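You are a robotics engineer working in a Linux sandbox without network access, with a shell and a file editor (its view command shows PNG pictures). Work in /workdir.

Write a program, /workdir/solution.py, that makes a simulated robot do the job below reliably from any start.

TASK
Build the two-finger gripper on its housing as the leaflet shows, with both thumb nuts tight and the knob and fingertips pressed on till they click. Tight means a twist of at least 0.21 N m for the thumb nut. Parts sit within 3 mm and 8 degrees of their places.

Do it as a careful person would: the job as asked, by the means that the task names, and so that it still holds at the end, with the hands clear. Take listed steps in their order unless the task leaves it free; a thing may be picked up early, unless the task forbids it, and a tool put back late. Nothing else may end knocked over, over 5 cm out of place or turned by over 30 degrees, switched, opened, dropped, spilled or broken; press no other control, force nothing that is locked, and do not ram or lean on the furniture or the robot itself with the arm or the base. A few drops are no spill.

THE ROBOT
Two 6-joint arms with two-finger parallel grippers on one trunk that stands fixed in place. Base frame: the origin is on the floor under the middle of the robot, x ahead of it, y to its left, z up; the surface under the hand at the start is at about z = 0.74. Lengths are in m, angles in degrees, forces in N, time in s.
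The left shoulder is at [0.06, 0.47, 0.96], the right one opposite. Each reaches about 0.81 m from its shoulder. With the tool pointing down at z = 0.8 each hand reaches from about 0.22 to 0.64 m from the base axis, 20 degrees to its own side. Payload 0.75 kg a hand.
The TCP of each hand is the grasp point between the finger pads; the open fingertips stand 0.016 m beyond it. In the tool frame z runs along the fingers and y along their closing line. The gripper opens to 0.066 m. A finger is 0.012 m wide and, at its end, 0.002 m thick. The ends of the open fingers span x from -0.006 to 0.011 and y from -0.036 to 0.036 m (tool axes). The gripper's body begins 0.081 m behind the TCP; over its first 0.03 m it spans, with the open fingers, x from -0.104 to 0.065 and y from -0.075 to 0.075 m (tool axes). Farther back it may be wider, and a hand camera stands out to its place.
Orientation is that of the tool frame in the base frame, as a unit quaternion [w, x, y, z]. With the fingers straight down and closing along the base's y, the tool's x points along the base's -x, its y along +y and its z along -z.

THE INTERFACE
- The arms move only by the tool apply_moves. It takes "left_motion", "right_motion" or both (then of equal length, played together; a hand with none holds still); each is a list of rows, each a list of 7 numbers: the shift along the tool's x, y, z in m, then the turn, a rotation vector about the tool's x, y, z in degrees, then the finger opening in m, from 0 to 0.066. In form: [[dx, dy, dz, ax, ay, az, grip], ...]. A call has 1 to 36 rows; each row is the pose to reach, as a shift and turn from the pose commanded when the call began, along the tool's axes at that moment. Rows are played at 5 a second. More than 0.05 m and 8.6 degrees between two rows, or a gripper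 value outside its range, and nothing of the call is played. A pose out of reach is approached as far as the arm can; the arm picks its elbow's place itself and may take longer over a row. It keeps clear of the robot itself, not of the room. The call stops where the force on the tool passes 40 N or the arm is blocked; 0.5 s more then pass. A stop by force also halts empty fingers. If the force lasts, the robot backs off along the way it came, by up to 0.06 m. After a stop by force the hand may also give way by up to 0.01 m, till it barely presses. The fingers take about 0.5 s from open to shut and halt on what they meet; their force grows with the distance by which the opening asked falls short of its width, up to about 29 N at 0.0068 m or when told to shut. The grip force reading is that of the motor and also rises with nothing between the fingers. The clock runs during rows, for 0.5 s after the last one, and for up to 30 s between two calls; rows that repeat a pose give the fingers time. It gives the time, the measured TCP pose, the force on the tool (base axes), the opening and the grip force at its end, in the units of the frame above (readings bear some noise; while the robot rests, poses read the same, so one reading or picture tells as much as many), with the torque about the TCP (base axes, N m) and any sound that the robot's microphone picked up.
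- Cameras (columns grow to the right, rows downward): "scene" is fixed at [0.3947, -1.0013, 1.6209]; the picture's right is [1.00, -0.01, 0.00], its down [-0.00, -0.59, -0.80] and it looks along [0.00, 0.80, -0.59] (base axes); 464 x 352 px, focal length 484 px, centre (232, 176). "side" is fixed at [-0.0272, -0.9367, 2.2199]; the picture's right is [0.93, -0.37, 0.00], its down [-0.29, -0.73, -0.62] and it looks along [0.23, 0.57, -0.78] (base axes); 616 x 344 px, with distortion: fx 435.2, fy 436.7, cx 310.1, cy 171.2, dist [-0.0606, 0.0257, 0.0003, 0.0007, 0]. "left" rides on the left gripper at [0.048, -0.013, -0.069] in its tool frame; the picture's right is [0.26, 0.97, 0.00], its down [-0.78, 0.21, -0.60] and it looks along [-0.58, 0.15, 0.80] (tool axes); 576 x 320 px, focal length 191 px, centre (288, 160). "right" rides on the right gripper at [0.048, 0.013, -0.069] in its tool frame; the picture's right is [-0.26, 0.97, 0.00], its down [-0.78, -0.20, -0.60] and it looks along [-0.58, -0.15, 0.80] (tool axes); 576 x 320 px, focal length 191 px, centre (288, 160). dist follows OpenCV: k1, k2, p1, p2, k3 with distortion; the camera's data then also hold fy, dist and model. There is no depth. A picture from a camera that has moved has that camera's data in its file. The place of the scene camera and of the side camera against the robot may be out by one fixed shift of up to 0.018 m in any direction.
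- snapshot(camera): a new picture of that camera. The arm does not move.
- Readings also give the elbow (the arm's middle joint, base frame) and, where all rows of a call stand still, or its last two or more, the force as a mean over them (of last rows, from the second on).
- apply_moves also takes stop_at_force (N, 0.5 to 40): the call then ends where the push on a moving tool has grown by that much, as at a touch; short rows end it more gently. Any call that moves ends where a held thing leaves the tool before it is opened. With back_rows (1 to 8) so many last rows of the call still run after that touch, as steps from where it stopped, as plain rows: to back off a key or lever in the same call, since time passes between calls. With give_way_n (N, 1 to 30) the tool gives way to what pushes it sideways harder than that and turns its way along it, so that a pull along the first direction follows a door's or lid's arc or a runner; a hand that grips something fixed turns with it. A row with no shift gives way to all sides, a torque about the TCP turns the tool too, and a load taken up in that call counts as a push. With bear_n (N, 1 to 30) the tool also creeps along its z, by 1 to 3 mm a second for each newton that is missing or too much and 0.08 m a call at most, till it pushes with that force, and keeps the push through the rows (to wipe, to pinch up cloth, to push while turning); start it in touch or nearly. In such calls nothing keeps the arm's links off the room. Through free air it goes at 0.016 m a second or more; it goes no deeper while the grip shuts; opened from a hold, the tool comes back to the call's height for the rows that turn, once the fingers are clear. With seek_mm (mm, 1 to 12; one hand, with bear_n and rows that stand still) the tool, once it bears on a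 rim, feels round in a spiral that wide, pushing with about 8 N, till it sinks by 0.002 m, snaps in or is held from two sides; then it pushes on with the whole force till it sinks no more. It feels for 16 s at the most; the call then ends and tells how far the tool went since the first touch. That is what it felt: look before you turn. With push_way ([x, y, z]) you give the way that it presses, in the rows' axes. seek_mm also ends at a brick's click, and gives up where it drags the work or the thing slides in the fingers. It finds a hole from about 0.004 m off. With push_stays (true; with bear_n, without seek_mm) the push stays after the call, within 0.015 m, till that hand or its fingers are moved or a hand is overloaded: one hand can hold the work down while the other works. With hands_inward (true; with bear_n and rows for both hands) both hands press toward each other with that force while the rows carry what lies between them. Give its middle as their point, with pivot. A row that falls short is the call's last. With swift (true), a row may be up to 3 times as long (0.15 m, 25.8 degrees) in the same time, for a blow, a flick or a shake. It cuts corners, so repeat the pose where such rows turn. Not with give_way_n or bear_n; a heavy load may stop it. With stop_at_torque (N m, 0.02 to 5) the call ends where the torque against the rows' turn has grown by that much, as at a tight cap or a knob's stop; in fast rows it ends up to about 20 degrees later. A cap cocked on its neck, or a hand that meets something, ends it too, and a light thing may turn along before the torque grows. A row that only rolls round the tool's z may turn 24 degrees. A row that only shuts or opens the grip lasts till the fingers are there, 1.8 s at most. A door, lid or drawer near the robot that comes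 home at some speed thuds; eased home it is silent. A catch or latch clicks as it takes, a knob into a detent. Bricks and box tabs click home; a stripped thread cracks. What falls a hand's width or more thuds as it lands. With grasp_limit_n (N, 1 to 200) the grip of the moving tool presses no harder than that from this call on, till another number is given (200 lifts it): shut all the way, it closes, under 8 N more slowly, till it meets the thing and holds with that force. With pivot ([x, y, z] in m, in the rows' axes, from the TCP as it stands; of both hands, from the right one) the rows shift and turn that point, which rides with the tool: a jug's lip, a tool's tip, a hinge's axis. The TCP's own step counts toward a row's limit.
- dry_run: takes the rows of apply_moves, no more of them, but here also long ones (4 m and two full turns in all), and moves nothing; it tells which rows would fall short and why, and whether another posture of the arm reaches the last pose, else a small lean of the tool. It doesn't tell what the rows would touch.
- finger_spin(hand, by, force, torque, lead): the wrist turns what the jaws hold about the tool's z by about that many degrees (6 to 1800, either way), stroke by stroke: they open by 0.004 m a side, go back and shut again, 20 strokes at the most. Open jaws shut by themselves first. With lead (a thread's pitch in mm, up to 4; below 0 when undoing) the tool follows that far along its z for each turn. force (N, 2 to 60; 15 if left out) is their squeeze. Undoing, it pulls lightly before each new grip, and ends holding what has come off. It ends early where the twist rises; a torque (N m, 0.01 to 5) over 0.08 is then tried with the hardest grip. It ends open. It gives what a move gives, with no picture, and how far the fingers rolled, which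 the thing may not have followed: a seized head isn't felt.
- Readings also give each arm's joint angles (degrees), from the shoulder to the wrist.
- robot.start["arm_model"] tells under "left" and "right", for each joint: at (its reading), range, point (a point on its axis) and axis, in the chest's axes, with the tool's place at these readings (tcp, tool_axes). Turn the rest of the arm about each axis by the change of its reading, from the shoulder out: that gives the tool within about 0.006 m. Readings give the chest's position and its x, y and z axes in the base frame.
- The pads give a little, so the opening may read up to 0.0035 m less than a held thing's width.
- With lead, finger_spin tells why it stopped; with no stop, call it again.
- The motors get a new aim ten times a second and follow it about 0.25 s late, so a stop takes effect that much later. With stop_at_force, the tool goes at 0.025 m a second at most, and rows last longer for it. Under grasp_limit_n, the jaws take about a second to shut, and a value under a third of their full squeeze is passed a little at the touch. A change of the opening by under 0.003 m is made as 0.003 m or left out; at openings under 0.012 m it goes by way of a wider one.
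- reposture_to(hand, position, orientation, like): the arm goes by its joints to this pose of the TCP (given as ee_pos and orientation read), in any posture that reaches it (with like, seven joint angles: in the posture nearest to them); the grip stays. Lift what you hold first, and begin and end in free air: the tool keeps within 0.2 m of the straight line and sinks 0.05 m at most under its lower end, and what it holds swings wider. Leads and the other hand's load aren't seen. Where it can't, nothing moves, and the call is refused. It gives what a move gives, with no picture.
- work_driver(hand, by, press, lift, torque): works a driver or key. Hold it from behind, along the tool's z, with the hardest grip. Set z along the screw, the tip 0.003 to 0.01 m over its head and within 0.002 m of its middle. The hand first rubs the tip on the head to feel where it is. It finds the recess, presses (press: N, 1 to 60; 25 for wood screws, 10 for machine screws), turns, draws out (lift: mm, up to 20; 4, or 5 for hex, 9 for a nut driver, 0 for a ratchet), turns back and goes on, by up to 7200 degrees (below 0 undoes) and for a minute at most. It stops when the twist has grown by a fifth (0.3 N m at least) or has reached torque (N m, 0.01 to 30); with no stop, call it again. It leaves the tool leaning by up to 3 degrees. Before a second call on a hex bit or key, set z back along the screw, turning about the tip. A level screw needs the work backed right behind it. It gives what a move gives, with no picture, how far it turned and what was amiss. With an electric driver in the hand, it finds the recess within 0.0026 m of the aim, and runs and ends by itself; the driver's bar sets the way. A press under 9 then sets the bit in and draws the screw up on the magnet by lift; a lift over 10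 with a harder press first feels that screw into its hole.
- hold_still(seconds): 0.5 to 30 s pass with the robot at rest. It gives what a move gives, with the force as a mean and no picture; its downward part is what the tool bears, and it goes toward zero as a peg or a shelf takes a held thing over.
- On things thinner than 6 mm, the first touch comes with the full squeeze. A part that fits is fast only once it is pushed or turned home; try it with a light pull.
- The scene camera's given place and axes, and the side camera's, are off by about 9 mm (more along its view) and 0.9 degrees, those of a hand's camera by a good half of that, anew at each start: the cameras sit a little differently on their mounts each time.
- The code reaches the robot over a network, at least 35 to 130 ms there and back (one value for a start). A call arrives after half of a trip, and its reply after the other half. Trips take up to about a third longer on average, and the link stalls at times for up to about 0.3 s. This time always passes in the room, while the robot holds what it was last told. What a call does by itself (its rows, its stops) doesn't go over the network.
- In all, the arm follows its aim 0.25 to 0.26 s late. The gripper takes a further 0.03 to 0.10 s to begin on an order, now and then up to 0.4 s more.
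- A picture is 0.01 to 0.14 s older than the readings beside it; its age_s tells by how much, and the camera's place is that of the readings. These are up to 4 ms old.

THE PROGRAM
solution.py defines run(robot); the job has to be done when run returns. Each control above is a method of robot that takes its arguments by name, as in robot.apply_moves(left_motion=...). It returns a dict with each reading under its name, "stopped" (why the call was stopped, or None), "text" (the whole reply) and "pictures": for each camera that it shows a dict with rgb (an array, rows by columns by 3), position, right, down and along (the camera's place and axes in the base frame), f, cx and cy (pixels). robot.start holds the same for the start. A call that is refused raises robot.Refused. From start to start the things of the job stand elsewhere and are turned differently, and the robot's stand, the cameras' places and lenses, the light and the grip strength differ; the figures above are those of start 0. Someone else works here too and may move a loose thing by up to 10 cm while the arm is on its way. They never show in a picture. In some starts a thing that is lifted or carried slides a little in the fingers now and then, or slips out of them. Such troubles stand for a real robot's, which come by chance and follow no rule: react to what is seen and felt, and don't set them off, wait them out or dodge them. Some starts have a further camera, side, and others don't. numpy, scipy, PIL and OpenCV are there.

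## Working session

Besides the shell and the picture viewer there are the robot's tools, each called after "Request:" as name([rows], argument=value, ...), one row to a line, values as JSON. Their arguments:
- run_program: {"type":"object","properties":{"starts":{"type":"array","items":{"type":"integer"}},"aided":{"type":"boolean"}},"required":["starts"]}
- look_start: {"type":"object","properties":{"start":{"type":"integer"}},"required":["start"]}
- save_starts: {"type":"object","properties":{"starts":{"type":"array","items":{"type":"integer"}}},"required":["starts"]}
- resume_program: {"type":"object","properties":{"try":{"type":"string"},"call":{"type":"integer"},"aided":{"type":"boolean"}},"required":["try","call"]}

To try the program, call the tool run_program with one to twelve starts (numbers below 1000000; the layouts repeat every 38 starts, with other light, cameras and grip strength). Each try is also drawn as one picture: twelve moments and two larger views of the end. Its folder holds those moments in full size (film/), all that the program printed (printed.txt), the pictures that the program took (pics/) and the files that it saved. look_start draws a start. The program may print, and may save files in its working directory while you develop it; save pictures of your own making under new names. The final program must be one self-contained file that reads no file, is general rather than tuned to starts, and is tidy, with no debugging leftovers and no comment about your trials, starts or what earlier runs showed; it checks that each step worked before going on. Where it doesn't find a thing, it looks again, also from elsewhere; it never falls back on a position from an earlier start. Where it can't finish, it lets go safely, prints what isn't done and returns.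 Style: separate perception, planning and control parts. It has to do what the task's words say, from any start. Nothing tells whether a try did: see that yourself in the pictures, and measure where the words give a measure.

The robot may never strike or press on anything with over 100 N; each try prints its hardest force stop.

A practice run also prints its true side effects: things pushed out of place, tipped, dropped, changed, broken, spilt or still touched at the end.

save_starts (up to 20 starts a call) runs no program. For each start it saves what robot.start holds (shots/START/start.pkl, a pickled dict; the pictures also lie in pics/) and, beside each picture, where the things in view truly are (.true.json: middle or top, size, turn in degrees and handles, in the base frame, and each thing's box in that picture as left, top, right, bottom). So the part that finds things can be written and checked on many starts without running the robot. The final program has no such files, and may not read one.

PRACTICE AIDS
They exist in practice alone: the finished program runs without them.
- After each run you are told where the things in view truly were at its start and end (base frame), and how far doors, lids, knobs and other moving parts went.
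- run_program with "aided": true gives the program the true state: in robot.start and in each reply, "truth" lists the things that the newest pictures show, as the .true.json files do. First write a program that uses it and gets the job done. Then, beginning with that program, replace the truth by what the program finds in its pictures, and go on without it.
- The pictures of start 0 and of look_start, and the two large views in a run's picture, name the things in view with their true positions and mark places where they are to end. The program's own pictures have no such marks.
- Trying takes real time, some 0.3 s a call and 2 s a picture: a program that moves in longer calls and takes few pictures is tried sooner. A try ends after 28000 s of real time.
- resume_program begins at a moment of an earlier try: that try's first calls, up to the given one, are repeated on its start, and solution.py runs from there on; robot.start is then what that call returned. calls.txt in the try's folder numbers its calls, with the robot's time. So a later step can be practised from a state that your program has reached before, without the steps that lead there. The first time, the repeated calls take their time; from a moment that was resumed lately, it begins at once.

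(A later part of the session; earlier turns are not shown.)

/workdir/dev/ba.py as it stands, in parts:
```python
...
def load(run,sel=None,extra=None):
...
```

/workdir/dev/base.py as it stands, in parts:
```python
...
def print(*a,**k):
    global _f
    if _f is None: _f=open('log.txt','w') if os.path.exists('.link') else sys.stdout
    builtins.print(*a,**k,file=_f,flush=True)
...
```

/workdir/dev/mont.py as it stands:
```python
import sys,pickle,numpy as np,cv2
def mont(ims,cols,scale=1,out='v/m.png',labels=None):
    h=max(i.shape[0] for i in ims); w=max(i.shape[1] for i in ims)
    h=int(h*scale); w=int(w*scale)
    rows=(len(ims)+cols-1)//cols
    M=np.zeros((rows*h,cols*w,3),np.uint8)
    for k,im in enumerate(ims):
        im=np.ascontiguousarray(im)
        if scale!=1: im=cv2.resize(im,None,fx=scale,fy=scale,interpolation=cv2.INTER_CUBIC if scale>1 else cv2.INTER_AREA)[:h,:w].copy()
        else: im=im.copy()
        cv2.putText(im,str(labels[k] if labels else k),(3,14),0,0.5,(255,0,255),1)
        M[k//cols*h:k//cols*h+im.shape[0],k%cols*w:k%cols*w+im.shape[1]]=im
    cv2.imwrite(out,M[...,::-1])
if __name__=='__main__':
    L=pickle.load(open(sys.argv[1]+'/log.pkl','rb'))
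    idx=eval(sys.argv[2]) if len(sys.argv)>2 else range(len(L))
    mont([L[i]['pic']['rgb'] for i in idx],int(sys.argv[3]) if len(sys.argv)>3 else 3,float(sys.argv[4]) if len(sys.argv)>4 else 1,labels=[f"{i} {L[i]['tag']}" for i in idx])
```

```bash
cd /workdir; cat dev/base.py dev/v0.py
```

```text
import numpy as np, os, time, sys, pickle
from scipy.spatial.transform import Rotation as Rot
np.set_printoptions(precision=4,suppress=True,linewidth=160)
def q2R(q): return Rot.from_quat([q[1],q[2],q[3],q[0]]).as_matrix()
def rv(v): return Rot.from_rotvec(v,degrees=True).as_matrix()
D=np.diag([-1.,1,-1])
SH={'left':np.array([.06,.47,.96]),'right':np.array([.06,-.47,.96])}
def orient(head,lean=0,roll=0):
    return rv([0,0,head])@rv([0,-lean,0])@D@rv([0,0,roll])
def reach(side,p,R): return np.linalg.norm(np.array(p)-0.1997*R[:,2]-SH[side])
LOG=[]
class Arm:
    def __init__(s, robot, side):
        s.r=robot; s.side=side; s.o=robot.start; s.g=robot.start[side+'_opening']; s.g=min(0.066,s.g)
    @property
    def p(s): return np.array(s.o[s.side+'_ee_pos'])
    @property
    def R(s): return q2R(s.o[s.side+'_orientation'])
    def rows(s,rows,**kw):
        t=time.time()
        s.o=s.r.apply_moves(**{s.side+'_motion':[list(map(float,r)) for r in rows]},**kw)
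        s.show(time.time()-t)
        return s.o
    def show(s,dt=0):
        o=s.o; k=s.side
        extra=[l for l in o['text'].split('\n') if not l.startswith(('time','left_','right_','chest')) and 'joints allow' not in l]
        print('t',o['time'],'dt %.1f'%dt,k,s.p,'rv',Rot.from_matrix(s.R@D.T).as_rotvec(degrees=True).round(1),'F',o[k+'_contact_force'],'M',o[k+'_moment'],'g',o[k+'_opening'],o[k+'_grip_force'],'q',o[k+'_joint angles'],o['stopped'],extra)
    def goto(s,p,R=None,g=None,step=0.03,**kw):
        if g is not None: s.g=g
        if R is None: R=s.R
        dp=s.R.T@(np.array(p)-s.p); dr=Rot.from_matrix(s.R.T@R).as_rotvec(degrees=True)
        n=int(max(1,np.ceil(np.linalg.norm(dp)/step),np.ceil(np.linalg.norm(dr)/8)))
        rows=[list(dp*(i+1)/n)+list(dr*(i+1)/n)+[s.g] for i in range(n)]
        print('goto',np.array(p),'reach %.3f'%reach(s.side,p,R))
        return s.rows(rows,**kw)
    def snap(s,tag='',cam=None):
        o=s.r.snapshot(camera=cam or s.side)
        pic=o['pictures'][cam or s.side]
        LOG.append(dict(tag=tag,side=s.side,cam=cam or s.side,pic=pic,p=s.p,R=s.R,q=s.o[s.side+'_joint angles'],g=s.o[s.side+'_opening'],truth=o.get('truth')))
        return pic
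def save(): pickle.dump(LOG,open('log.pkl','wb'))
def ray(pic,u,v):
    d=np.array(pic['along'])+(u-pic['cx'])/pic['f']*np.array(pic['right'])+(v-pic['cy'])/pic['f']*np.array(pic['down'])
    return d
def onz(pic,u,v,z):
    d=ray(pic,u,v); p=np.array(pic['position']); return p+d*(z-p[2])/d[2]
SG={'left':-1,'right':1}
def Rz(a): return rv([0,0,a])
def Ry(a): return rv([0,a,0])
def fk(side,q):
    s=SG[side]; R=Rz(s*q[0])@Ry(q[1]); p=SH[side]+R@[0.06,0,0.3]
    R=R@Ry(q[3]); p=p+R@[0,0,0.3]; R=R@Rz(s*q[4])@Ry(q[5])@Rz(s*q[6])
    return p+R@[0,0,0.1997],R
def ik(side,p,R,flip=False):
    s=SG[side]; w=np.array(p)-0.1997*R[:,2]-SH[side]; h=np.degrees(np.arctan2(w[1],w[0])); d=np.linalg.norm(w)
    a=np.hypot(.06,.3); c=(d*d-a*a-.09)/(2*a*.3)
    if c>1: return None
    e=np.arccos(c); q2=np.degrees(np.arctan2(np.hypot(w[0],w[1]),w[2])-np.arctan2(.3*np.sin(e),a+.3*np.cos(e))-np.arctan2(.06,.3)); q4=np.degrees(e+np.arctan2(.06,.3))
    M=(Rz(h)@Ry(q2+q4)).T@R; x,y,z=Rot.from_matrix(M).as_euler('ZYZ',degrees=True)
    if flip: x,y,z=(x+360)%360-180,-y,(z+360)%360-180
    return np.array([s*h,q2,0,q4,s*x,y,s*z])
def R2q(R):
    q=Rot.from_matrix(R).as_quat(); return [float(q[3]),float(q[0]),float(q[1]),float(q[2])]
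def repost(A,p,R,flip=False):
    q=ik(A.side,p,R,flip); print('repost',p,q)
    try:
        A.o=A.r.reposture_to(hand=A.side,position=[float(x) for x in p],orientation=R2q(R),like=[float(x) for x in q]); A.show()
    except Exception as e: print('refused',e)
import builtins
_f=None
def print(*a,**k):
    global _f
    if _f is None: _f=open('log.txt','w') if os.path.exists('.link') else sys.stdout
    builtins.print(*a,**k,file=_f,flush=True)
class JArm(Arm):
    """tracks the commanded pose"""
    def __init__(s,robot,side):
        super().__init__(robot,side); s.cp=s.p.copy(); s.cR=s.R.copy()
        if robot.start['time']==0: s.cR=D.copy()
    def play(s,poses,g=None,**kw):
        if g is not None: s.g=g
        for i in range(0,len(poses),36):
            ch=poses[i:i+36]
            rows=[list(s.cR.T@(p-s.cp))+list(Rot.from_matrix(s.cR.T@R).as_rotvec(degrees=True))+[s.g] for p,R in ch]
            o=s.rows(rows,**kw)
            s.cp,s.cR=np.array(ch[-1][0]),ch[-1][1]
            if o['stopped'] or 'out of reach' in o['text']: s.cp,s.cR=s.p,s.R; break
        return o
    def jpath(s,qs,sp=0.045,sa=8):
        out=[]; q0=ik(s.side,s.cp,s.cR)
        if q0 is None: q0=np.array(s.o[s.side+'_joint angles'])
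        for q1 in qs:
            T=[fk(s.side,q0+(q1-q0)*t) for t in np.linspace(0,1,21)]
            n=max(max(np.linalg.norm(a[0]-b[0])/sp,np.degrees(Rot.from_matrix(a[1].T@b[1]).magnitude())/sa) for a,b in zip(T,T[1:]))*20
            n=int(np.ceil(n+1e-6)); out+=[fk(s.side,q0+(q1-q0)*(i+1)/n) for i in range(n)]; q0=q1
        return out
    def jgo(s,poses,g=None,hold=0,swift=False,**kw):
        path=s.jpath([ik(s.side,p,R) for p,R in poses],*((0.06,20) if swift else ()))
        if swift: kw['swift']=True
        return s.play(path+[path[-1]]*hold,g,**kw)
    def snap(s,tag='',cam=None):
        pic=super().snap(tag,cam); LOG[-1].update(cp=s.cp.copy(),cR=s.cR.copy(),F=s.o[s.side+'_contact_force'],M=s.o[s.side+'_moment']); return pic
def okq(q): return q is not None and abs(q[6])<170 and abs(q[4])<170 and -100<q[1]<68 and q[3]>15 and 12<q[5]<120
CAMP={'left':np.array([.048,-.013,-.069]),'right':np.array([.048,.013,-.069])}
exec(open('/workdir/src/a_geometry.py').read()); exec(open('/workdir/src/b_shapes.py').read())
import pickle,json,sys,time
sys.path.insert(0,'/workdir/dev')
from mont import mont
np.set_printoptions(precision=4,suppress=True,linewidth=170)
class View:
    def __init__(s,pic):
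        s.rgb=pic['rgb']; s.f=pic['f']; s.c=np.array([pic['cx']-.5,pic['cy']-.5])
        R=np.array([pic['right'],pic['down'],pic['along']]).T; u,_,v=np.linalg.svd(R)
        s.T=frame(pic['position'],u@v); s.T0=s.T.copy(); s._img=None
    @property
    def img(s):
        if s._img is None:
            x=s.rgb.astype(np.float32)/255; s._img=cv2.GaussianBlur(x**0.6,(0,0),0.6)
        return s._img
    def project(s,X):
        P=carry(inverse(s.T),X); z=np.maximum(P[...,2:],1e-3); return P[...,:2]/z*s.f+s.c
    def ray(s,uv):
        uv=np.asarray(uv,float); return np.concatenate([(uv-s.c)/s.f,np.ones(uv.shape[:-1]+(1,))],-1)@s.T[:3,:3].T
    def onz(s,uv,z):
        d=s.ray(uv); return s.T[:3,3]+d*((z-s.T[2,3])/d[...,2:])
    def fingermask(s):
        if not hasattr(s,'_fm'):
            g=s.rgb.max(2); m=(g<0.3*np.percentile(g,85)).astype(np.uint8); m=cv2.morphologyEx(m,cv2.MORPH_OPEN,np.ones((3,3)))
            s._fm=m
        return s._fm
def visible(view,shape,T,others=(),mask=None):
    eye=carry(inverse(T),view.T[:3,3]); keep,sil=shape.outline(eye); idx=np.flatnonzero(keep)
    X=carry(T,shape.points[idx]); P=carry(inverse(view.T),X); uv=view.project(X); h,w=view.rgb.shape[:2]
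    ok=(P[:,2]>0.02)&(uv[:,0]>3)&(uv[:,0]<w-4)&(uv[:,1]>3)&(uv[:,1]<h-4)
    idx,X,uv=idx[ok],X[ok],uv[ok]
    if mask is not None:
        ok=mask[np.round(uv[:,1]).astype(int),np.round(uv[:,0]).astype(int)]==0; idx,X=idx[ok],X[ok]
    ok=~shape.hides(eye,shape.points[idx]); idx,X=idx[ok],X[ok]
    for sh,To in others:
        Ti=inverse(To); ok=~sh.hides(carry(Ti,view.T[:3,3]),carry(Ti,X),0.3*MM); idx,X=idx[ok],X[ok]
    return idx
class Probe:
    def __init__(s,view,shape,T,idx,reach):
        s.idx=idx; s.X=X=carry(T,shape.points[idx]); st=shape.steps[idx]@T[:3,:3].T
        s.uv=uv=view.project(X); t=view.project(X+st*0.01)-uv; ln=np.linalg.norm(t,axis=1)*100; t=unit(t); s.n=n=np.c_[-t[:,1],t[:,0]]
        s.w=np.minimum(ln/2.5,1)
        P=carry(inverse(view.T),X); g=np.c_[n,-(n*P[:,:2]).sum(1)/P[:,2]]*(view.f/P[:,2:]); s.g=g@view.T[:3,:3].T
        o=np.arange(-reach-1,reach+1.01,0.5); prof=0
        for k in (-0.8,0,0.8):
            xy=(uv[:,None]+t[:,None]*k+n[:,None]*o[None,:,None]).astype(np.float32)
            prof=prof+cv2.remap(view.img,xy[...,0],xy[...,1],cv2.INTER_LINEAR,borderMode=cv2.BORDER_REPLICATE)/3
        G=np.linalg.norm(prof[:,2:]-prof[:,:-2],axis=2); o=o[1:-1]
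        a,b,c=G[:,:-2],G[:,1:-1],G[:,2:]; pk=np.where((b>a)&(b>=c),b,0)
        K=min(4,pk.shape[1]); j=np.argsort(-pk,1)[:,:K]; tk=lambda A:np.take_along_axis(A,j,1)
        a,b,c=tk(a),tk(b),tk(c); s.s=tk(pk); s.d=o[1:-1][j]+0.25*(a-c)/np.minimum(a-2*b+c,-1e-9)*(s.s>0)
        s.s=s.s**2/(s.s**2+0.05**2)*np.minimum(1,s.s/np.maximum(s.s.max(1,keepdims=True),1e-6)*1.5)
    def J(s,centre): return np.c_[s.g,cross(s.X-centre,s.g)]
    def match(s,shift,sigma):
        e=s.d-shift[:,None]; p=s.s*np.exp(-0.5*(e/sigma)**2); tot=p.sum(1)
        return (p*s.d).sum(1)/(tot+1e-9), s.w*tot/(tot+0.15)*np.minimum(1,(s.s*p).sum(1)/(tot+1e-9))
def draw(view,items,S=3,roi=None,gamma=0.7,col=(255,0,255)):
    im=(255*(view.rgb/255.)**gamma).astype(np.uint8); h,w=im.shape[:2]
    x0,y0,x1,y1=roi or (0,0,w,h)
    im=cv2.warpAffine(im,np.array([[S,0,-S*x0+(S-1)/2],[0,S,-S*y0+(S-1)/2]],float),(int((x1-x0)*S),int((y1-y0)*S)),flags=cv2.INTER_CUBIC)
    for k,(sh,T) in enumerate(items):
        idx=visible(view,sh,T,items[:k]+items[k+1:])
        if not len(idx): continue
        uv=(view.project(carry(T,sh.points[idx]))-[x0,y0])*S+(S-1)/2
        for u in uv: cv2.circle(im,(int(round(u[0]*16)),int(round(u[1]*16))),10 if S<5 else 16,col,-1,cv2.LINE_AA,4)
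    return im
def truth(start):
    return json.load(open(f'/workdir/shots/{start}/pics/000_scene.true.json'))['things']
def tpose(t): return about_z(t['yaw'],[t['centre'][0],t['centre'][1],t['foot_top_z'][0]])
```

```bash
cd /workdir; cat dev/models.py dev/ba.py dev/mont.py; cat dev/params.json
```

```text
P0={
'housing':dict(zp=8,zb=22,zt=50,L=150,W=56,PL=190,PW=100,cr=4,pr=4,dm=34,lead=1.2,cx=30,dc=18,sx=-31,sw=13,sl=41,dx=50.5,dy=18,dd=11,stx=64,ds=8,zs=104),
'guide':dict(L=150,W=56,H=30,cr=4,pl=84,pw=46,zf=16,lead=1.0,dh=9,hx=64,dc=9,rx=30,ry=11,rl=22,rw=3,rz=22),
'cover':dict(L=150,W=56,H=9,cr=4,hx=64,dh=9,dc=18,wx=28,wl=24,ww=18,lead=1.0),
'motor':dict(d=32,h=36,ds=7,H=63,band=6,c=0.8),
'capacitor':dict(d=16,H=32,c=1.0,dt=11),
'pin':dict(d=10,H=26,c=1.0),
'knob':dict(d=22,H=13,c=1.0),
'board':dict(t=12,L=40,H=33),
'bush':dict(d=22,H=17,dn=17,zn=8,db=13),
'nut':dict(d=28,H=24,dn=19,zn=12,db=9),
'washer':dict(d=23,H=4,db=9),
'pinion':dict(d=24,h=14,ds=12,H=40,c=1),
'tip':dict(a=15,b=22,H=22,cr=2,c=1),
}
class NS:
    def __init__(s,d): s.__dict__.update(d)
def build(name,d):
    p=NS(d)
    if name=='housing':
        return [block('steel',p.PL,p.PW,0,p.zp,corner=p.pr),
          block('slate',p.L,p.W,p.zb,p.zt,corner=p.cr,holes=[bore(p.dm,p.zt-20,p.zt,lead=p.lead),bore(p.dc,p.zt-20,p.zt,p.cx,lead=p.lead),slot(p.sw,p.sl,p.zt-20,p.zt,p.sx,lead=p.lead),bore(p.dd,p.zt-14,p.zt,p.dx,-p.dy,p.lead),bore(p.dd,p.zt-14,p.zt,-p.dx,p.dy,p.lead)]),
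          cylinder('steel',p.ds,p.zt,p.zs,p.stx,sides=16),cylinder('steel',p.ds,p.zt,p.zs,-p.stx,sides=16)]
    if name=='guide':
        return [block('white',p.L,p.W,0,p.H,corner=p.cr,holes=[slot(p.pl,p.pw,p.zf,p.H,lead=p.lead),bore(p.dh,0,p.H,p.hx),bore(p.dh,0,p.H,-p.hx),bore(p.dc,0,p.zf)]),
          block('white',p.rl,p.rw,p.zf,p.rz,-p.rx,p.ry),block('white',p.rl,p.rw,p.zf,p.rz,p.rx,-p.ry)]
    if name=='cover':
        return [block('blue',p.L,p.W,0,p.H,corner=p.cr,holes=[bore(p.dh,0,p.H,p.hx,lead=p.lead),bore(p.dh,0,p.H,-p.hx,lead=p.lead),bore(p.dc,0,p.H,lead=p.lead),slot(p.wl,p.ww,0,p.H,p.wx,lead=p.lead),slot(p.wl,p.ww,0,p.H,-p.wx,lead=p.lead)])]
    if name=='motor': return [cylinder('black',p.d,0,p.band),cylinder('steel',p.d,p.band,p.h),cylinder('steel',p.ds,p.h,p.H,sides=16)]
    if name=='capacitor': return [cylinder('navy',p.d,0,p.H)]
    if name=='pin': return [cylinder('steel',p.d,0,p.H,top=p.c,sides=24)]
    if name=='knob': return [cylinder('red',p.d,0,p.H)]
    if name=='board': return [block('green',p.t,p.L,0,p.H)]
    if name in('bush','nut'): return [cylinder('black',p.dn,0,p.zn),cylinder('black',p.d,p.zn,p.H,holes=[bore(p.db,p.zn,p.H)])]
    if name=='washer': return [cylinder('steel',p.d,0,p.H,holes=[bore(p.db,0,p.H)])]
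    if name=='pinion': return [cylinder('brass',p.d,0,p.h),cylinder('brass',p.ds,p.h,p.H,top=p.c,sides=24)]
    if name=='tip': return [block('orange',p.a,p.b,0,p.H,corner=p.cr)]
KIND={'gripper housing':'housing','motor':'motor','driver board':'board','capacitor':'capacitor','rack guide':'guide','gripper cover':'cover','pinion':'pinion','guide bush':'bush','dowel pin':'pin','toothed rack':'rack','thick washer':'washer','gripper finger':'finger','pinion knob':'knob','thumb nut':'nut'}
import os
if os.path.exists('/workdir/dev/params.json'):
    for k,v in json.load(open('/workdir/dev/params.json')).items():
        for a in v:
            if k in P0 and a in P0[k]: P0[k][a]=v[a]
def mkshape(n,d=None): return Shape(*build(n,d or P0[n]))
def dpoints(name,d,eps=0.01):
    """derivative of the sample points by each parameter"""
    base=mkshape(name,d); out={}
    def ends(dd):
        so=build(name,dd); g=[s.edges() for s in so]+[h.edges(True) for s in so for h in s.holes]
        return np.vstack([x[0] for x in g]),np.vstack([x[1] for x in g])
    a,b=ends(d); counts=np.maximum(np.round(np.linalg.norm(b-a,axis=1)/(1.5*MM)),1).astype(int)
    e=np.repeat(np.arange(len(a)),counts); t=np.concatenate([(np.arange(n)+.5)/n for n in counts])[:,None]
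    for k in d:
        a2,b2=ends({**d,k:d[k]+eps}); out[k]=((a2-a)[e]*(1-t)+(b2-b)[e]*t)/eps
    return base,out
def fmask(view):
    m=view.fingermask(); n,l=cv2.connectedComponents(m); keep=np.zeros(n,bool); keep[l[-1]]=True; keep[0]=False
    m=keep[l].astype(np.uint8); m[:85]=0
    return cv2.dilate(m,np.ones((7,7)))
def fitcam(view,items,mask,sched=((24,10),(14,5),(7,2.5),(4,1.2),(3,0.8)),prior=(0.01,0.06)):
    """items: (shape,T,use)"""
    for reach,sg in sched:
        pr=[]
        for k,(sh,T,use) in enumerate(items):
            if not use: continue
            idx=visible(view,sh,T,[(a,b) for j,(a,b,_) in enumerate(items) if j!=k],mask)
            if len(idx)>5: pr.append(Probe(view,sh,T,idx,reach))
        if not pr: return None,0
        c=view.T[:3,3].copy(); Js=[-p.J(c) for p in pr]; x=np.zeros(6); Pi=np.diag(np.repeat(1/np.array(prior)**2,3)); x0=twist_between(view.T,view.T0,c)
        for it in range(8):
            H=Pi.copy(); b=Pi@x0; sw=0; st=0
            for p,J in zip(pr,Js):
                d,w=p.match(J@x,sg); sw+=w.sum(); st+=p.w.sum(); w=w/sg**2*0.2; H+=J.T@(J*w[:,None]); b+=J.T@(w*d)
            x=np.linalg.solve(H,b)
        view.T=twisted(view.T,x,c)
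    return H,sw/st
exec(open('/workdir/dev/v0.py').read()); exec(open('/workdir/dev/models.py').read())
FIXED={'housing':['PL','PW'],'guide':[],'cover':[]}
def load(run,sel=None,extra=None):
    st=int(run.split('start')[1]); L=pickle.load(open(f'/workdir/runs/{run}/log.pkl','rb'))
    objs=[dict(kind=KIND[t['name']],T=tpose(t),T0=tpose(t),sig=0.0004) for t in truth(st)]
    for k,x,y,a in (extra or []): objs.append(dict(kind=k,T=about_z(a,[x,y,.74]),T0=about_z(a,[x,y,.74]),sig=0.01))
    views=[]
    for i,l in enumerate(L):
        if sel and not sel(i,l): continue
        v=View(l['pic']); v.l=l; v.i=i; v.mask=fmask(v); views.append(v)
    return dict(run=run,objs=objs,views=views)
def bundle(sets,kinds,free,sched,psig=1.0,verbose=True):
    for reach,sg in sched:
        SH_={}; DP={}
        for n in P0:
            if n in free: SH_[n],DP[n]=dpoints(n,P0[n])
            else: SH_[n]=mkshape(n)
        pn=[(n,k) for n in free for k in P0[n] if k not in FIXED.get(n,[])]; pi={x:i for i,x in enumerate(pn)}; N=len(pn)
        for S in sets:
            for o in S['objs']: o['col']=N; N+=3
        terms=[]
        for S in sets:
            ob=[o for o in S['objs'] if o['kind'] in SH_]
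            for v in S['views']:
                if getattr(v,'bad',0): continue
                tv=[]; c=v.T[:3,3].copy()
                for o in ob:
                    if o['kind'] not in kinds or o.get('skip'): continue
                    sh=SH_[o['kind']]; P=carry(inverse(v.T),carry(o['T'],sh.middle))
                    if P[2]<0.03 or np.linalg.norm(P)>0.4: continue
                    idx=visible(v,sh,o['T'],[(SH_[b['kind']],b['T']) for b in ob if b is not o and np.linalg.norm(b['T'][:2,3]-o['T'][:2,3])<0.2],v.mask)
                    if len(idx)<8: continue
                    p=Probe(v,sh,o['T'],idx,reach); cols=[o['col']+k for k in range(3)]; J=p.J(o['T'][:3,3])[:,[0,1,5]]
                    if o['kind'] in free:
                        ks=[k for k in P0[o['kind']] if (o['kind'],k) in pi]; gl=p.g@o['T'][:3,:3]
                        J=np.c_[J,np.array([(gl*DP[o['kind']][k][idx]).sum(1) for k in ks]).T]; cols+=[pi[o['kind'],k] for k in ks]
                    p.w=p.w*min(1,0.15/np.linalg.norm(P))
                    tv.append((p,-p.J(c),J,np.array(cols),o))
                terms.append([v,tv,np.zeros(6),c])
        x=np.zeros(N)
        for it in range(6):
            H=np.zeros((N,N)); b=np.zeros(N); H[np.arange(len(pn)),np.arange(len(pn))]=1/psig**2
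            for S in sets:
                for o in S['objs']:
                    k=o['col']+np.arange(3); w=1/np.array([o['sig'],o['sig'],o['sig']*15])**2*10; H[k,k]+=w; b[k]+=w*twist_between(o['T'],o['T0'],o['T'][:3,3])[[0,1,5]]
            back=[]; se=0; sw=0
            for v,tv,xc,c in terms:
                Pi=np.diag(np.repeat(1/np.array(getattr(v,'prior',[0.01,0.06]))**2,3)); A=Pi.copy(); ba=Pi@twist_between(v.T,getattr(v,'Tp',v.T0),c); B=np.zeros((6,N)); qs=qt=1e-9
                for p,Jc,J,cols,o in tv:
                    sh=Jc@xc+J@x[cols]; d,w=p.match(sh,sg); se+=(w*(d-sh)**2).sum(); sw+=w.sum(); qs+=w.sum(); qt+=p.w.sum(); w=w/sg**2*0.2
                    A+=Jc.T@(Jc*w[:,None]); ba+=Jc.T@(w*d); B[:,cols]+=Jc.T@(J*w[:,None]); H[np.ix_(cols,cols)]+=J.T@(J*w[:,None]); b[cols]+=J.T@(w*d)
                Ai=np.linalg.inv(A); H-=B.T@Ai@B; b-=B.T@Ai@ba; back.append((Ai,ba,B)); v.q=qs/qt; v.H=A; v.n=qs
            x=np.linalg.solve(H,b)
            for t,(Ai,ba,B) in zip(terms,back): t[2]=Ai@(ba-B@x)
        for v,tv,xc,c in terms: v.T=twisted(v.T,xc,c)
        for S in sets:
            for o in S['objs']:
                d=x[o['col']:o['col']+3]; o['T']=twisted(o['T'],np.array([d[0],d[1],0,0,0,d[2]]),o['T'][:3,3])
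        for (n,k),i in pi.items(): P0[n][k]=float(P0[n][k]+x[i])
        if verbose: print('sg',sg,'rms',np.sqrt(se/sw),'q',np.mean([t[0].q for t in terms]))
    sd=np.sqrt(np.diag(np.linalg.inv(H)))
    for n in free: print(n,' '.join('%s=%.2f%s'%(k,P0[n][k],'?' if (n,k) in pi and sd[pi[n,k]]>0.3 else '') for k in P0[n]))
def savep(): json.dump(P0,open('/workdir/dev/params.json','w'))
def initcams(S,use=('housing','guide','cover')):
    SHP={n:mkshape(n) for n in P0}
    items=[(SHP[o['kind']],o['T'],o['kind'] in use) for o in S['objs'] if o['kind'] in SHP]
    for v in S['views']:
        H,v.q=fitcam(v,items,v.mask); v.bad=v.q<0.4
def dump(sets,name): pickle.dump([dict(run=S['run'],objs=S['objs'],views=[dict(i=v.i,T=v.T,T0=v.T0,q=v.q,n=getattr(v,'n',0),H=getattr(v,'H',None),bad=getattr(v,'bad',0),l={k:x for k,x in v.l.items() if k not in('pic','truth')}) for v in S['views']]) for S in sets],open(f'/workdir/dev/{name}.pkl','wb'))
import sys,pickle,numpy as np,cv2
def mont(ims,cols,scale=1,out='v/m.png',labels=None):
    h=max(i.shape[0] for i in ims); w=max(i.shape[1] for i in ims)
    h=int(h*scale); w=int(w*scale)
    rows=(len(ims)+cols-1)//cols
    M=np.zeros((rows*h,cols*w,3),np.uint8)
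    for k,im in enumerate(ims):
        im=np.ascontiguousarray(im)
        if scale!=1: im=cv2.resize(im,None,fx=scale,fy=scale,interpolation=cv2.INTER_CUBIC if scale>1 else cv2.INTER_AREA)[:h,:w].copy()
        else: im=im.copy()
        cv2.putText(im,str(labels[k] if labels else k),(3,14),0,0.5,(255,0,255),1)
        M[k//cols*h:k//cols*h+im.shape[0],k%cols*w:k%cols*w+im.shape[1]]=im
    cv2.imwrite(out,M[...,::-1])
if __name__=='__main__':
    L=pickle.load(open(sys.argv[1]+'/log.pkl','rb'))
    idx=eval(sys.argv[2]) if len(sys.argv)>2 else range(len(L))
    mont([L[i]['pic']['rgb'] for i in idx],int(sys.argv[3]) if len(sys.argv)>3 else 3,float(sys.argv[4]) if len(sys.argv)>4 else 1,labels=[f"{i} {L[i]['tag']}" for i in idx])
{"housing": {"zp": 12.406372358826289, "zb": 23.881578026870702, "zt": 52.769016786155525, "L": 150.7528106179087, "W": 56.30311516803149, "PL": 190, "PW": 100, "cr": 4.205717201269046, "pr": 4.604169921079222, "dm": 33.38376057018746, "lead": 0.030061176278411185, "cx": 29.735503411479485, "dc": 17.023304852243953, "sx": -31.14329808955968, "sw": 13.233938002200151, "sl": 41.48654529824266, "dx": 50.253601597445915, "dy": 18.1438488003179, "dd": 10.672840141229484, "stx": 63.38698937425636, "ds": 7.605810181593719, "zs": 102.5509014502012}, "guide": {"L": 150, "W": 56, "H": 30, "cr": 4, "pl": 84, "pw": 46, "zf": 16, "lead": 1.0, "dh": 9, "hx": 64, "dc": 9, "rx": 30, "ry": 11, "rl": 22, "rw": 3, "rz": 22}, "cover": {"L": 150, "W": 56, "H": 9, "cr": 4, "hx": 64, "dh": 9, "dc": 18, "wx": 28, "wl": 24, "ww": 18, "lead": 1.0}, "motor": {"d": 32, "h": 36, "ds": 7, "H": 63, "band": 6, "c": 0.8}, "capacitor": {"d": 16, "H": 32, "c": 1.0, "dt": 11}, "pin": {"d": 10, "H": 26, "c": 1.0}, "knob": {"d": 22, "H": 13, "c": 1.0}, "board": {"t": 12, "L": 40, "H":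 33}, "bush": {"d": 22, "H": 17, "dn": 17, "zn": 8, "db": 13}, "nut": {"d": 28, "H": 24, "dn": 19, "zn": 12, "db": 9}, "washer": {"d": 23, "H": 4, "db": 9}, "pinion": {"d": 24, "h": 14, "ds": 12, "H": 40, "c": 1}, "tip": {"a": 15, "b": 22, "H": 22, "cr": 2, "c": 1}}
```

```bash
cd /workdir; python3 - <<'E'
import pickle
L=pickle.load(open('runs/007_start15/log.pkl','rb'))
print(len(L),[ (i,l['tag'],l['cam']) for i,l in enumerate(L)])
L=pickle.load(open('runs/008_start15/log.pkl','rb'))
print(len(L),[ (i,l['tag'],l['cam']) for i,l in enumerate(L)])
E
cat shots/15/pics/000_scene.true.json | head -c 2500; ls shots/15/pics start0/pics
```

```text
18 [(0, '', 'left'), (1, '', 'left'), (2, '', 'left'), (3, '', 'left'), (4, '', 'left'), (5, '', 'left'), (6, '', 'left'), (7, '', 'left'), (8, '', 'left'), (9, '', 'left'), (10, '', 'left'), (11, '', 'left'), (12, '', 'right'), (13, '', 'right'), (14, '', 'right'), (15, '', 'right'), (16, '', 'right'), (17, '', 'right')]
60 [(0, 'black', 'left'), (1, 'black', 'left'), (2, 'black', 'left'), (3, 'driver board', 'left'), (4, 'driver board', 'left'), (5, 'driver board', 'left'), (6, 'rack guide', 'left'), (7, 'rack guide', 'left'), (8, 'rack guide', 'left'), (9, 'capacitor', 'left'), (10, 'capacitor', 'left'), (11, 'capacitor', 'left'), (12, 'motor', 'left'), (13, 'motor', 'left'), (14, 'motor', 'left'), (15, 'gripper cover', 'left'), (16, 'gripper cover', 'left'), (17, 'gripper cover', 'left'), (18, 'pinion', 'left'), (19, 'pinion', 'left'), (20, 'pinion', 'left'), (21, 'black', 'left'), (22, 'black', 'left'), (23, 'black', 'left'), (24, 'black', 'left'), (25, 'black', 'left'), (26, 'black', 'left'), (27, 'thick washer', 'left'), (28, 'thick washer', 'left'), (29, 'thick washer', 'left'), (30, 'dowel pin', 'left'), (31, 'dowel pin',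 'left'), (32, 'dowel pin', 'left'), (33, 'gripper housing', 'left'), (34, 'gripper housing', 'left'), (35, 'gripper housing', 'left'), (36, 'guide bush', 'left'), (37, 'guide bush', 'left'), (38, 'guide bush', 'left'), (39, 'gripper finger', 'right'), (40, 'gripper finger', 'right'), (41, 'gripper finger', 'right'), (42, 'tip', 'right'), (43, 'tip', 'right'), (44, 'tip', 'right'), (45, 'knob', 'right'), (46, 'knob', 'right'), (47, 'knob', 'right'), (48, 'black', 'right'), (49, 'black', 'right'), (50, 'black', 'right'), (51, 'toothed rack', 'right'), (52, 'toothed rack', 'right'), (53, 'toothed rack', 'right'), (54, 'gripper finger', 'right'), (55, 'gripper finger', 'right'), (56, 'gripper finger', 'right'), (57, 'toothed rack', 'right'), (58, 'toothed rack', 'right'), (59, 'toothed rack', 'right')]
{"time_s": 0.0, "things": [{"name": "gripper housing", "centre": [0.396, 0.038, 0.792], "size": [0.19, 0.1, 0.104], "yaw": -90.0, "tilt": 0, "foot_top_z": [0.74, 0.844], "box": [223, 142, 272, 209]}, {"name": "motor", "centre": [0.288, 0.251, 0.772], "size": [0.032, 0.032, 0.063], "yaw": -118.0, "tilt": 0, "foot_top_z": [0.74, 0.803], "box": [193, 132, 204, 152]}, {"name": "driver board", "centre": [0.36, 0.454, 0.756], "size": [0.012, 0.04, 0.033], "yaw": -9.0, "tilt": 0, "foot_top_z": [0.74, 0.773], "box": [210, 105, 214, 119]}, {"name": "capacitor", "centre": [0.199, 0.27, 0.756], "size": [0.016, 0.016, 0.032], "yaw": -19.0, "tilt": 0, "foot_top_z": [0.74, 0.772], "box": [166, 139, 172, 150]}, {"name": "rack guide", "centre": [0.333, 0.349, 0.755], "size": [0.15, 0.056, 0.03], "yaw": -9.0, "tilt": 0, "foot_top_z": [0.74, 0.77], "box": [185, 120, 230, 137]}, {"name": "gripper cover", "centre": [0.479, 0.238, 0.744], "size": [0.15, 0.056, 0.009], "yaw": -98.0, "tilt": 0, "foot_top_z":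 [0.74, 0.749], "box": [249, 131, 271, 159]}, {"name": "pinion", "centre": [0.395, 0.205, 0.76], "size": [0.031, 0.032, 0.04], "yaw": 32.0, "tilt": 0, "foot_top_z": [0.74, 0.78], "box": [230, 143, 240, 157]}, {"name": "guide bush", "centre": [0.494, 0.038, 0.748], "size": [0.022, 0.022, 0.017], "yaw": 177.0, "tilt": 0, "foot_top_z": [0.74, 0.757], "box": [277, 176, 285, 184]}, {"name": "dowel pin", "centre": [0.28, -0.113, 0.753], "size": [0.01, 0.01, 0.026], "yaw": -48.0, "tilt": 0, "foot_top_z": [0.74, 0.766], "box": [210, 218, 215, 228]}, {"name": "toothed rack", "centre": [0.251, -0.041, 0.76], "size": [0.07, 0.031, 0.04], "yaw": 89.0, "tilt": 0, "foot_top_z": [0.74, 0.78], "box": [190, 190, 203, 219]}, {"name": "thick washer", "centre": [0.233, 0.099, 0.766], "size": [0.023, 0.023, 0.004], "yaw": -74.0, "tilt": 0, "foot_top_z": [0.764, 0.768], "box": [181, 170, 189, 175]}, {"name": "gripper finger", "centre": [0.196, -0.106, 0.772], "size": [0.028, 0.024, 0.065], "yaw": -82.0, "tilt": 0, "foot_top_z": [0.74, 0.805], "box": [172, 206, 185, 233]}, {"name": "dowel pin", "centre": [0.315, 0.057, 0.753], "size": [0.01, 0.01, 0.026], "yaw": 16.0, "tilt": 0, "foot_top_z": [0.74, 0.766]}, {"name": "toothed rack", "centre": [0.412, -0.12, 0.76], "size": [0.07, 0.031, 0.04], "yaw": -154.0, "tilt": 0, "foot_top_z": [0.74, 0.78], "box": [250, 211, 280, 231]}, {"name": "thick washer", "centre": [0.246, 0.055, 0.766], "size": [0.023, 0.023, 0.004], "yaw": -74.0, "tilt": 0, "foot_top_zshots/15/pics:
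000_left.json
000_left.png
000_left.true.json
000_right.json
000_right.png
000_right.true.json
000_scene.json
000_scene.png
000_scene.true.json
000_side.json
000_side.png
000_side.true.json

start0/pics:
000_left.json
000_left.png
000_right.json
000_right.png
000_scene.json
000_scene.png
000_side.json
000_side.png
```

View /workdir/start0/pics/000_scene.png

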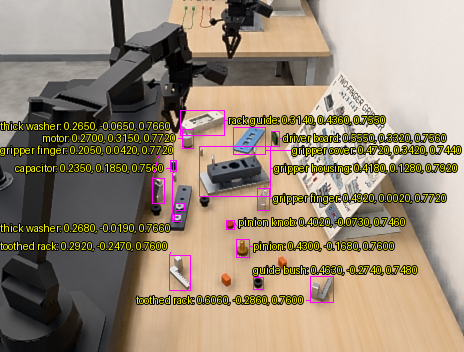

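```bash
cd /workdir; python3 dev/mont.py runs/008_start15 "[39,40,41,42,43,44,51,52,53,54,55,56]" 3 1; cp v/m.png v/a.png;  python3 dev/mont.py runs/007_start15 "[0,1,2,3,4,5,6,7,8,9,10,11]" 3 1; cp v/m.png v/b.png
```

```text
(no output)
```

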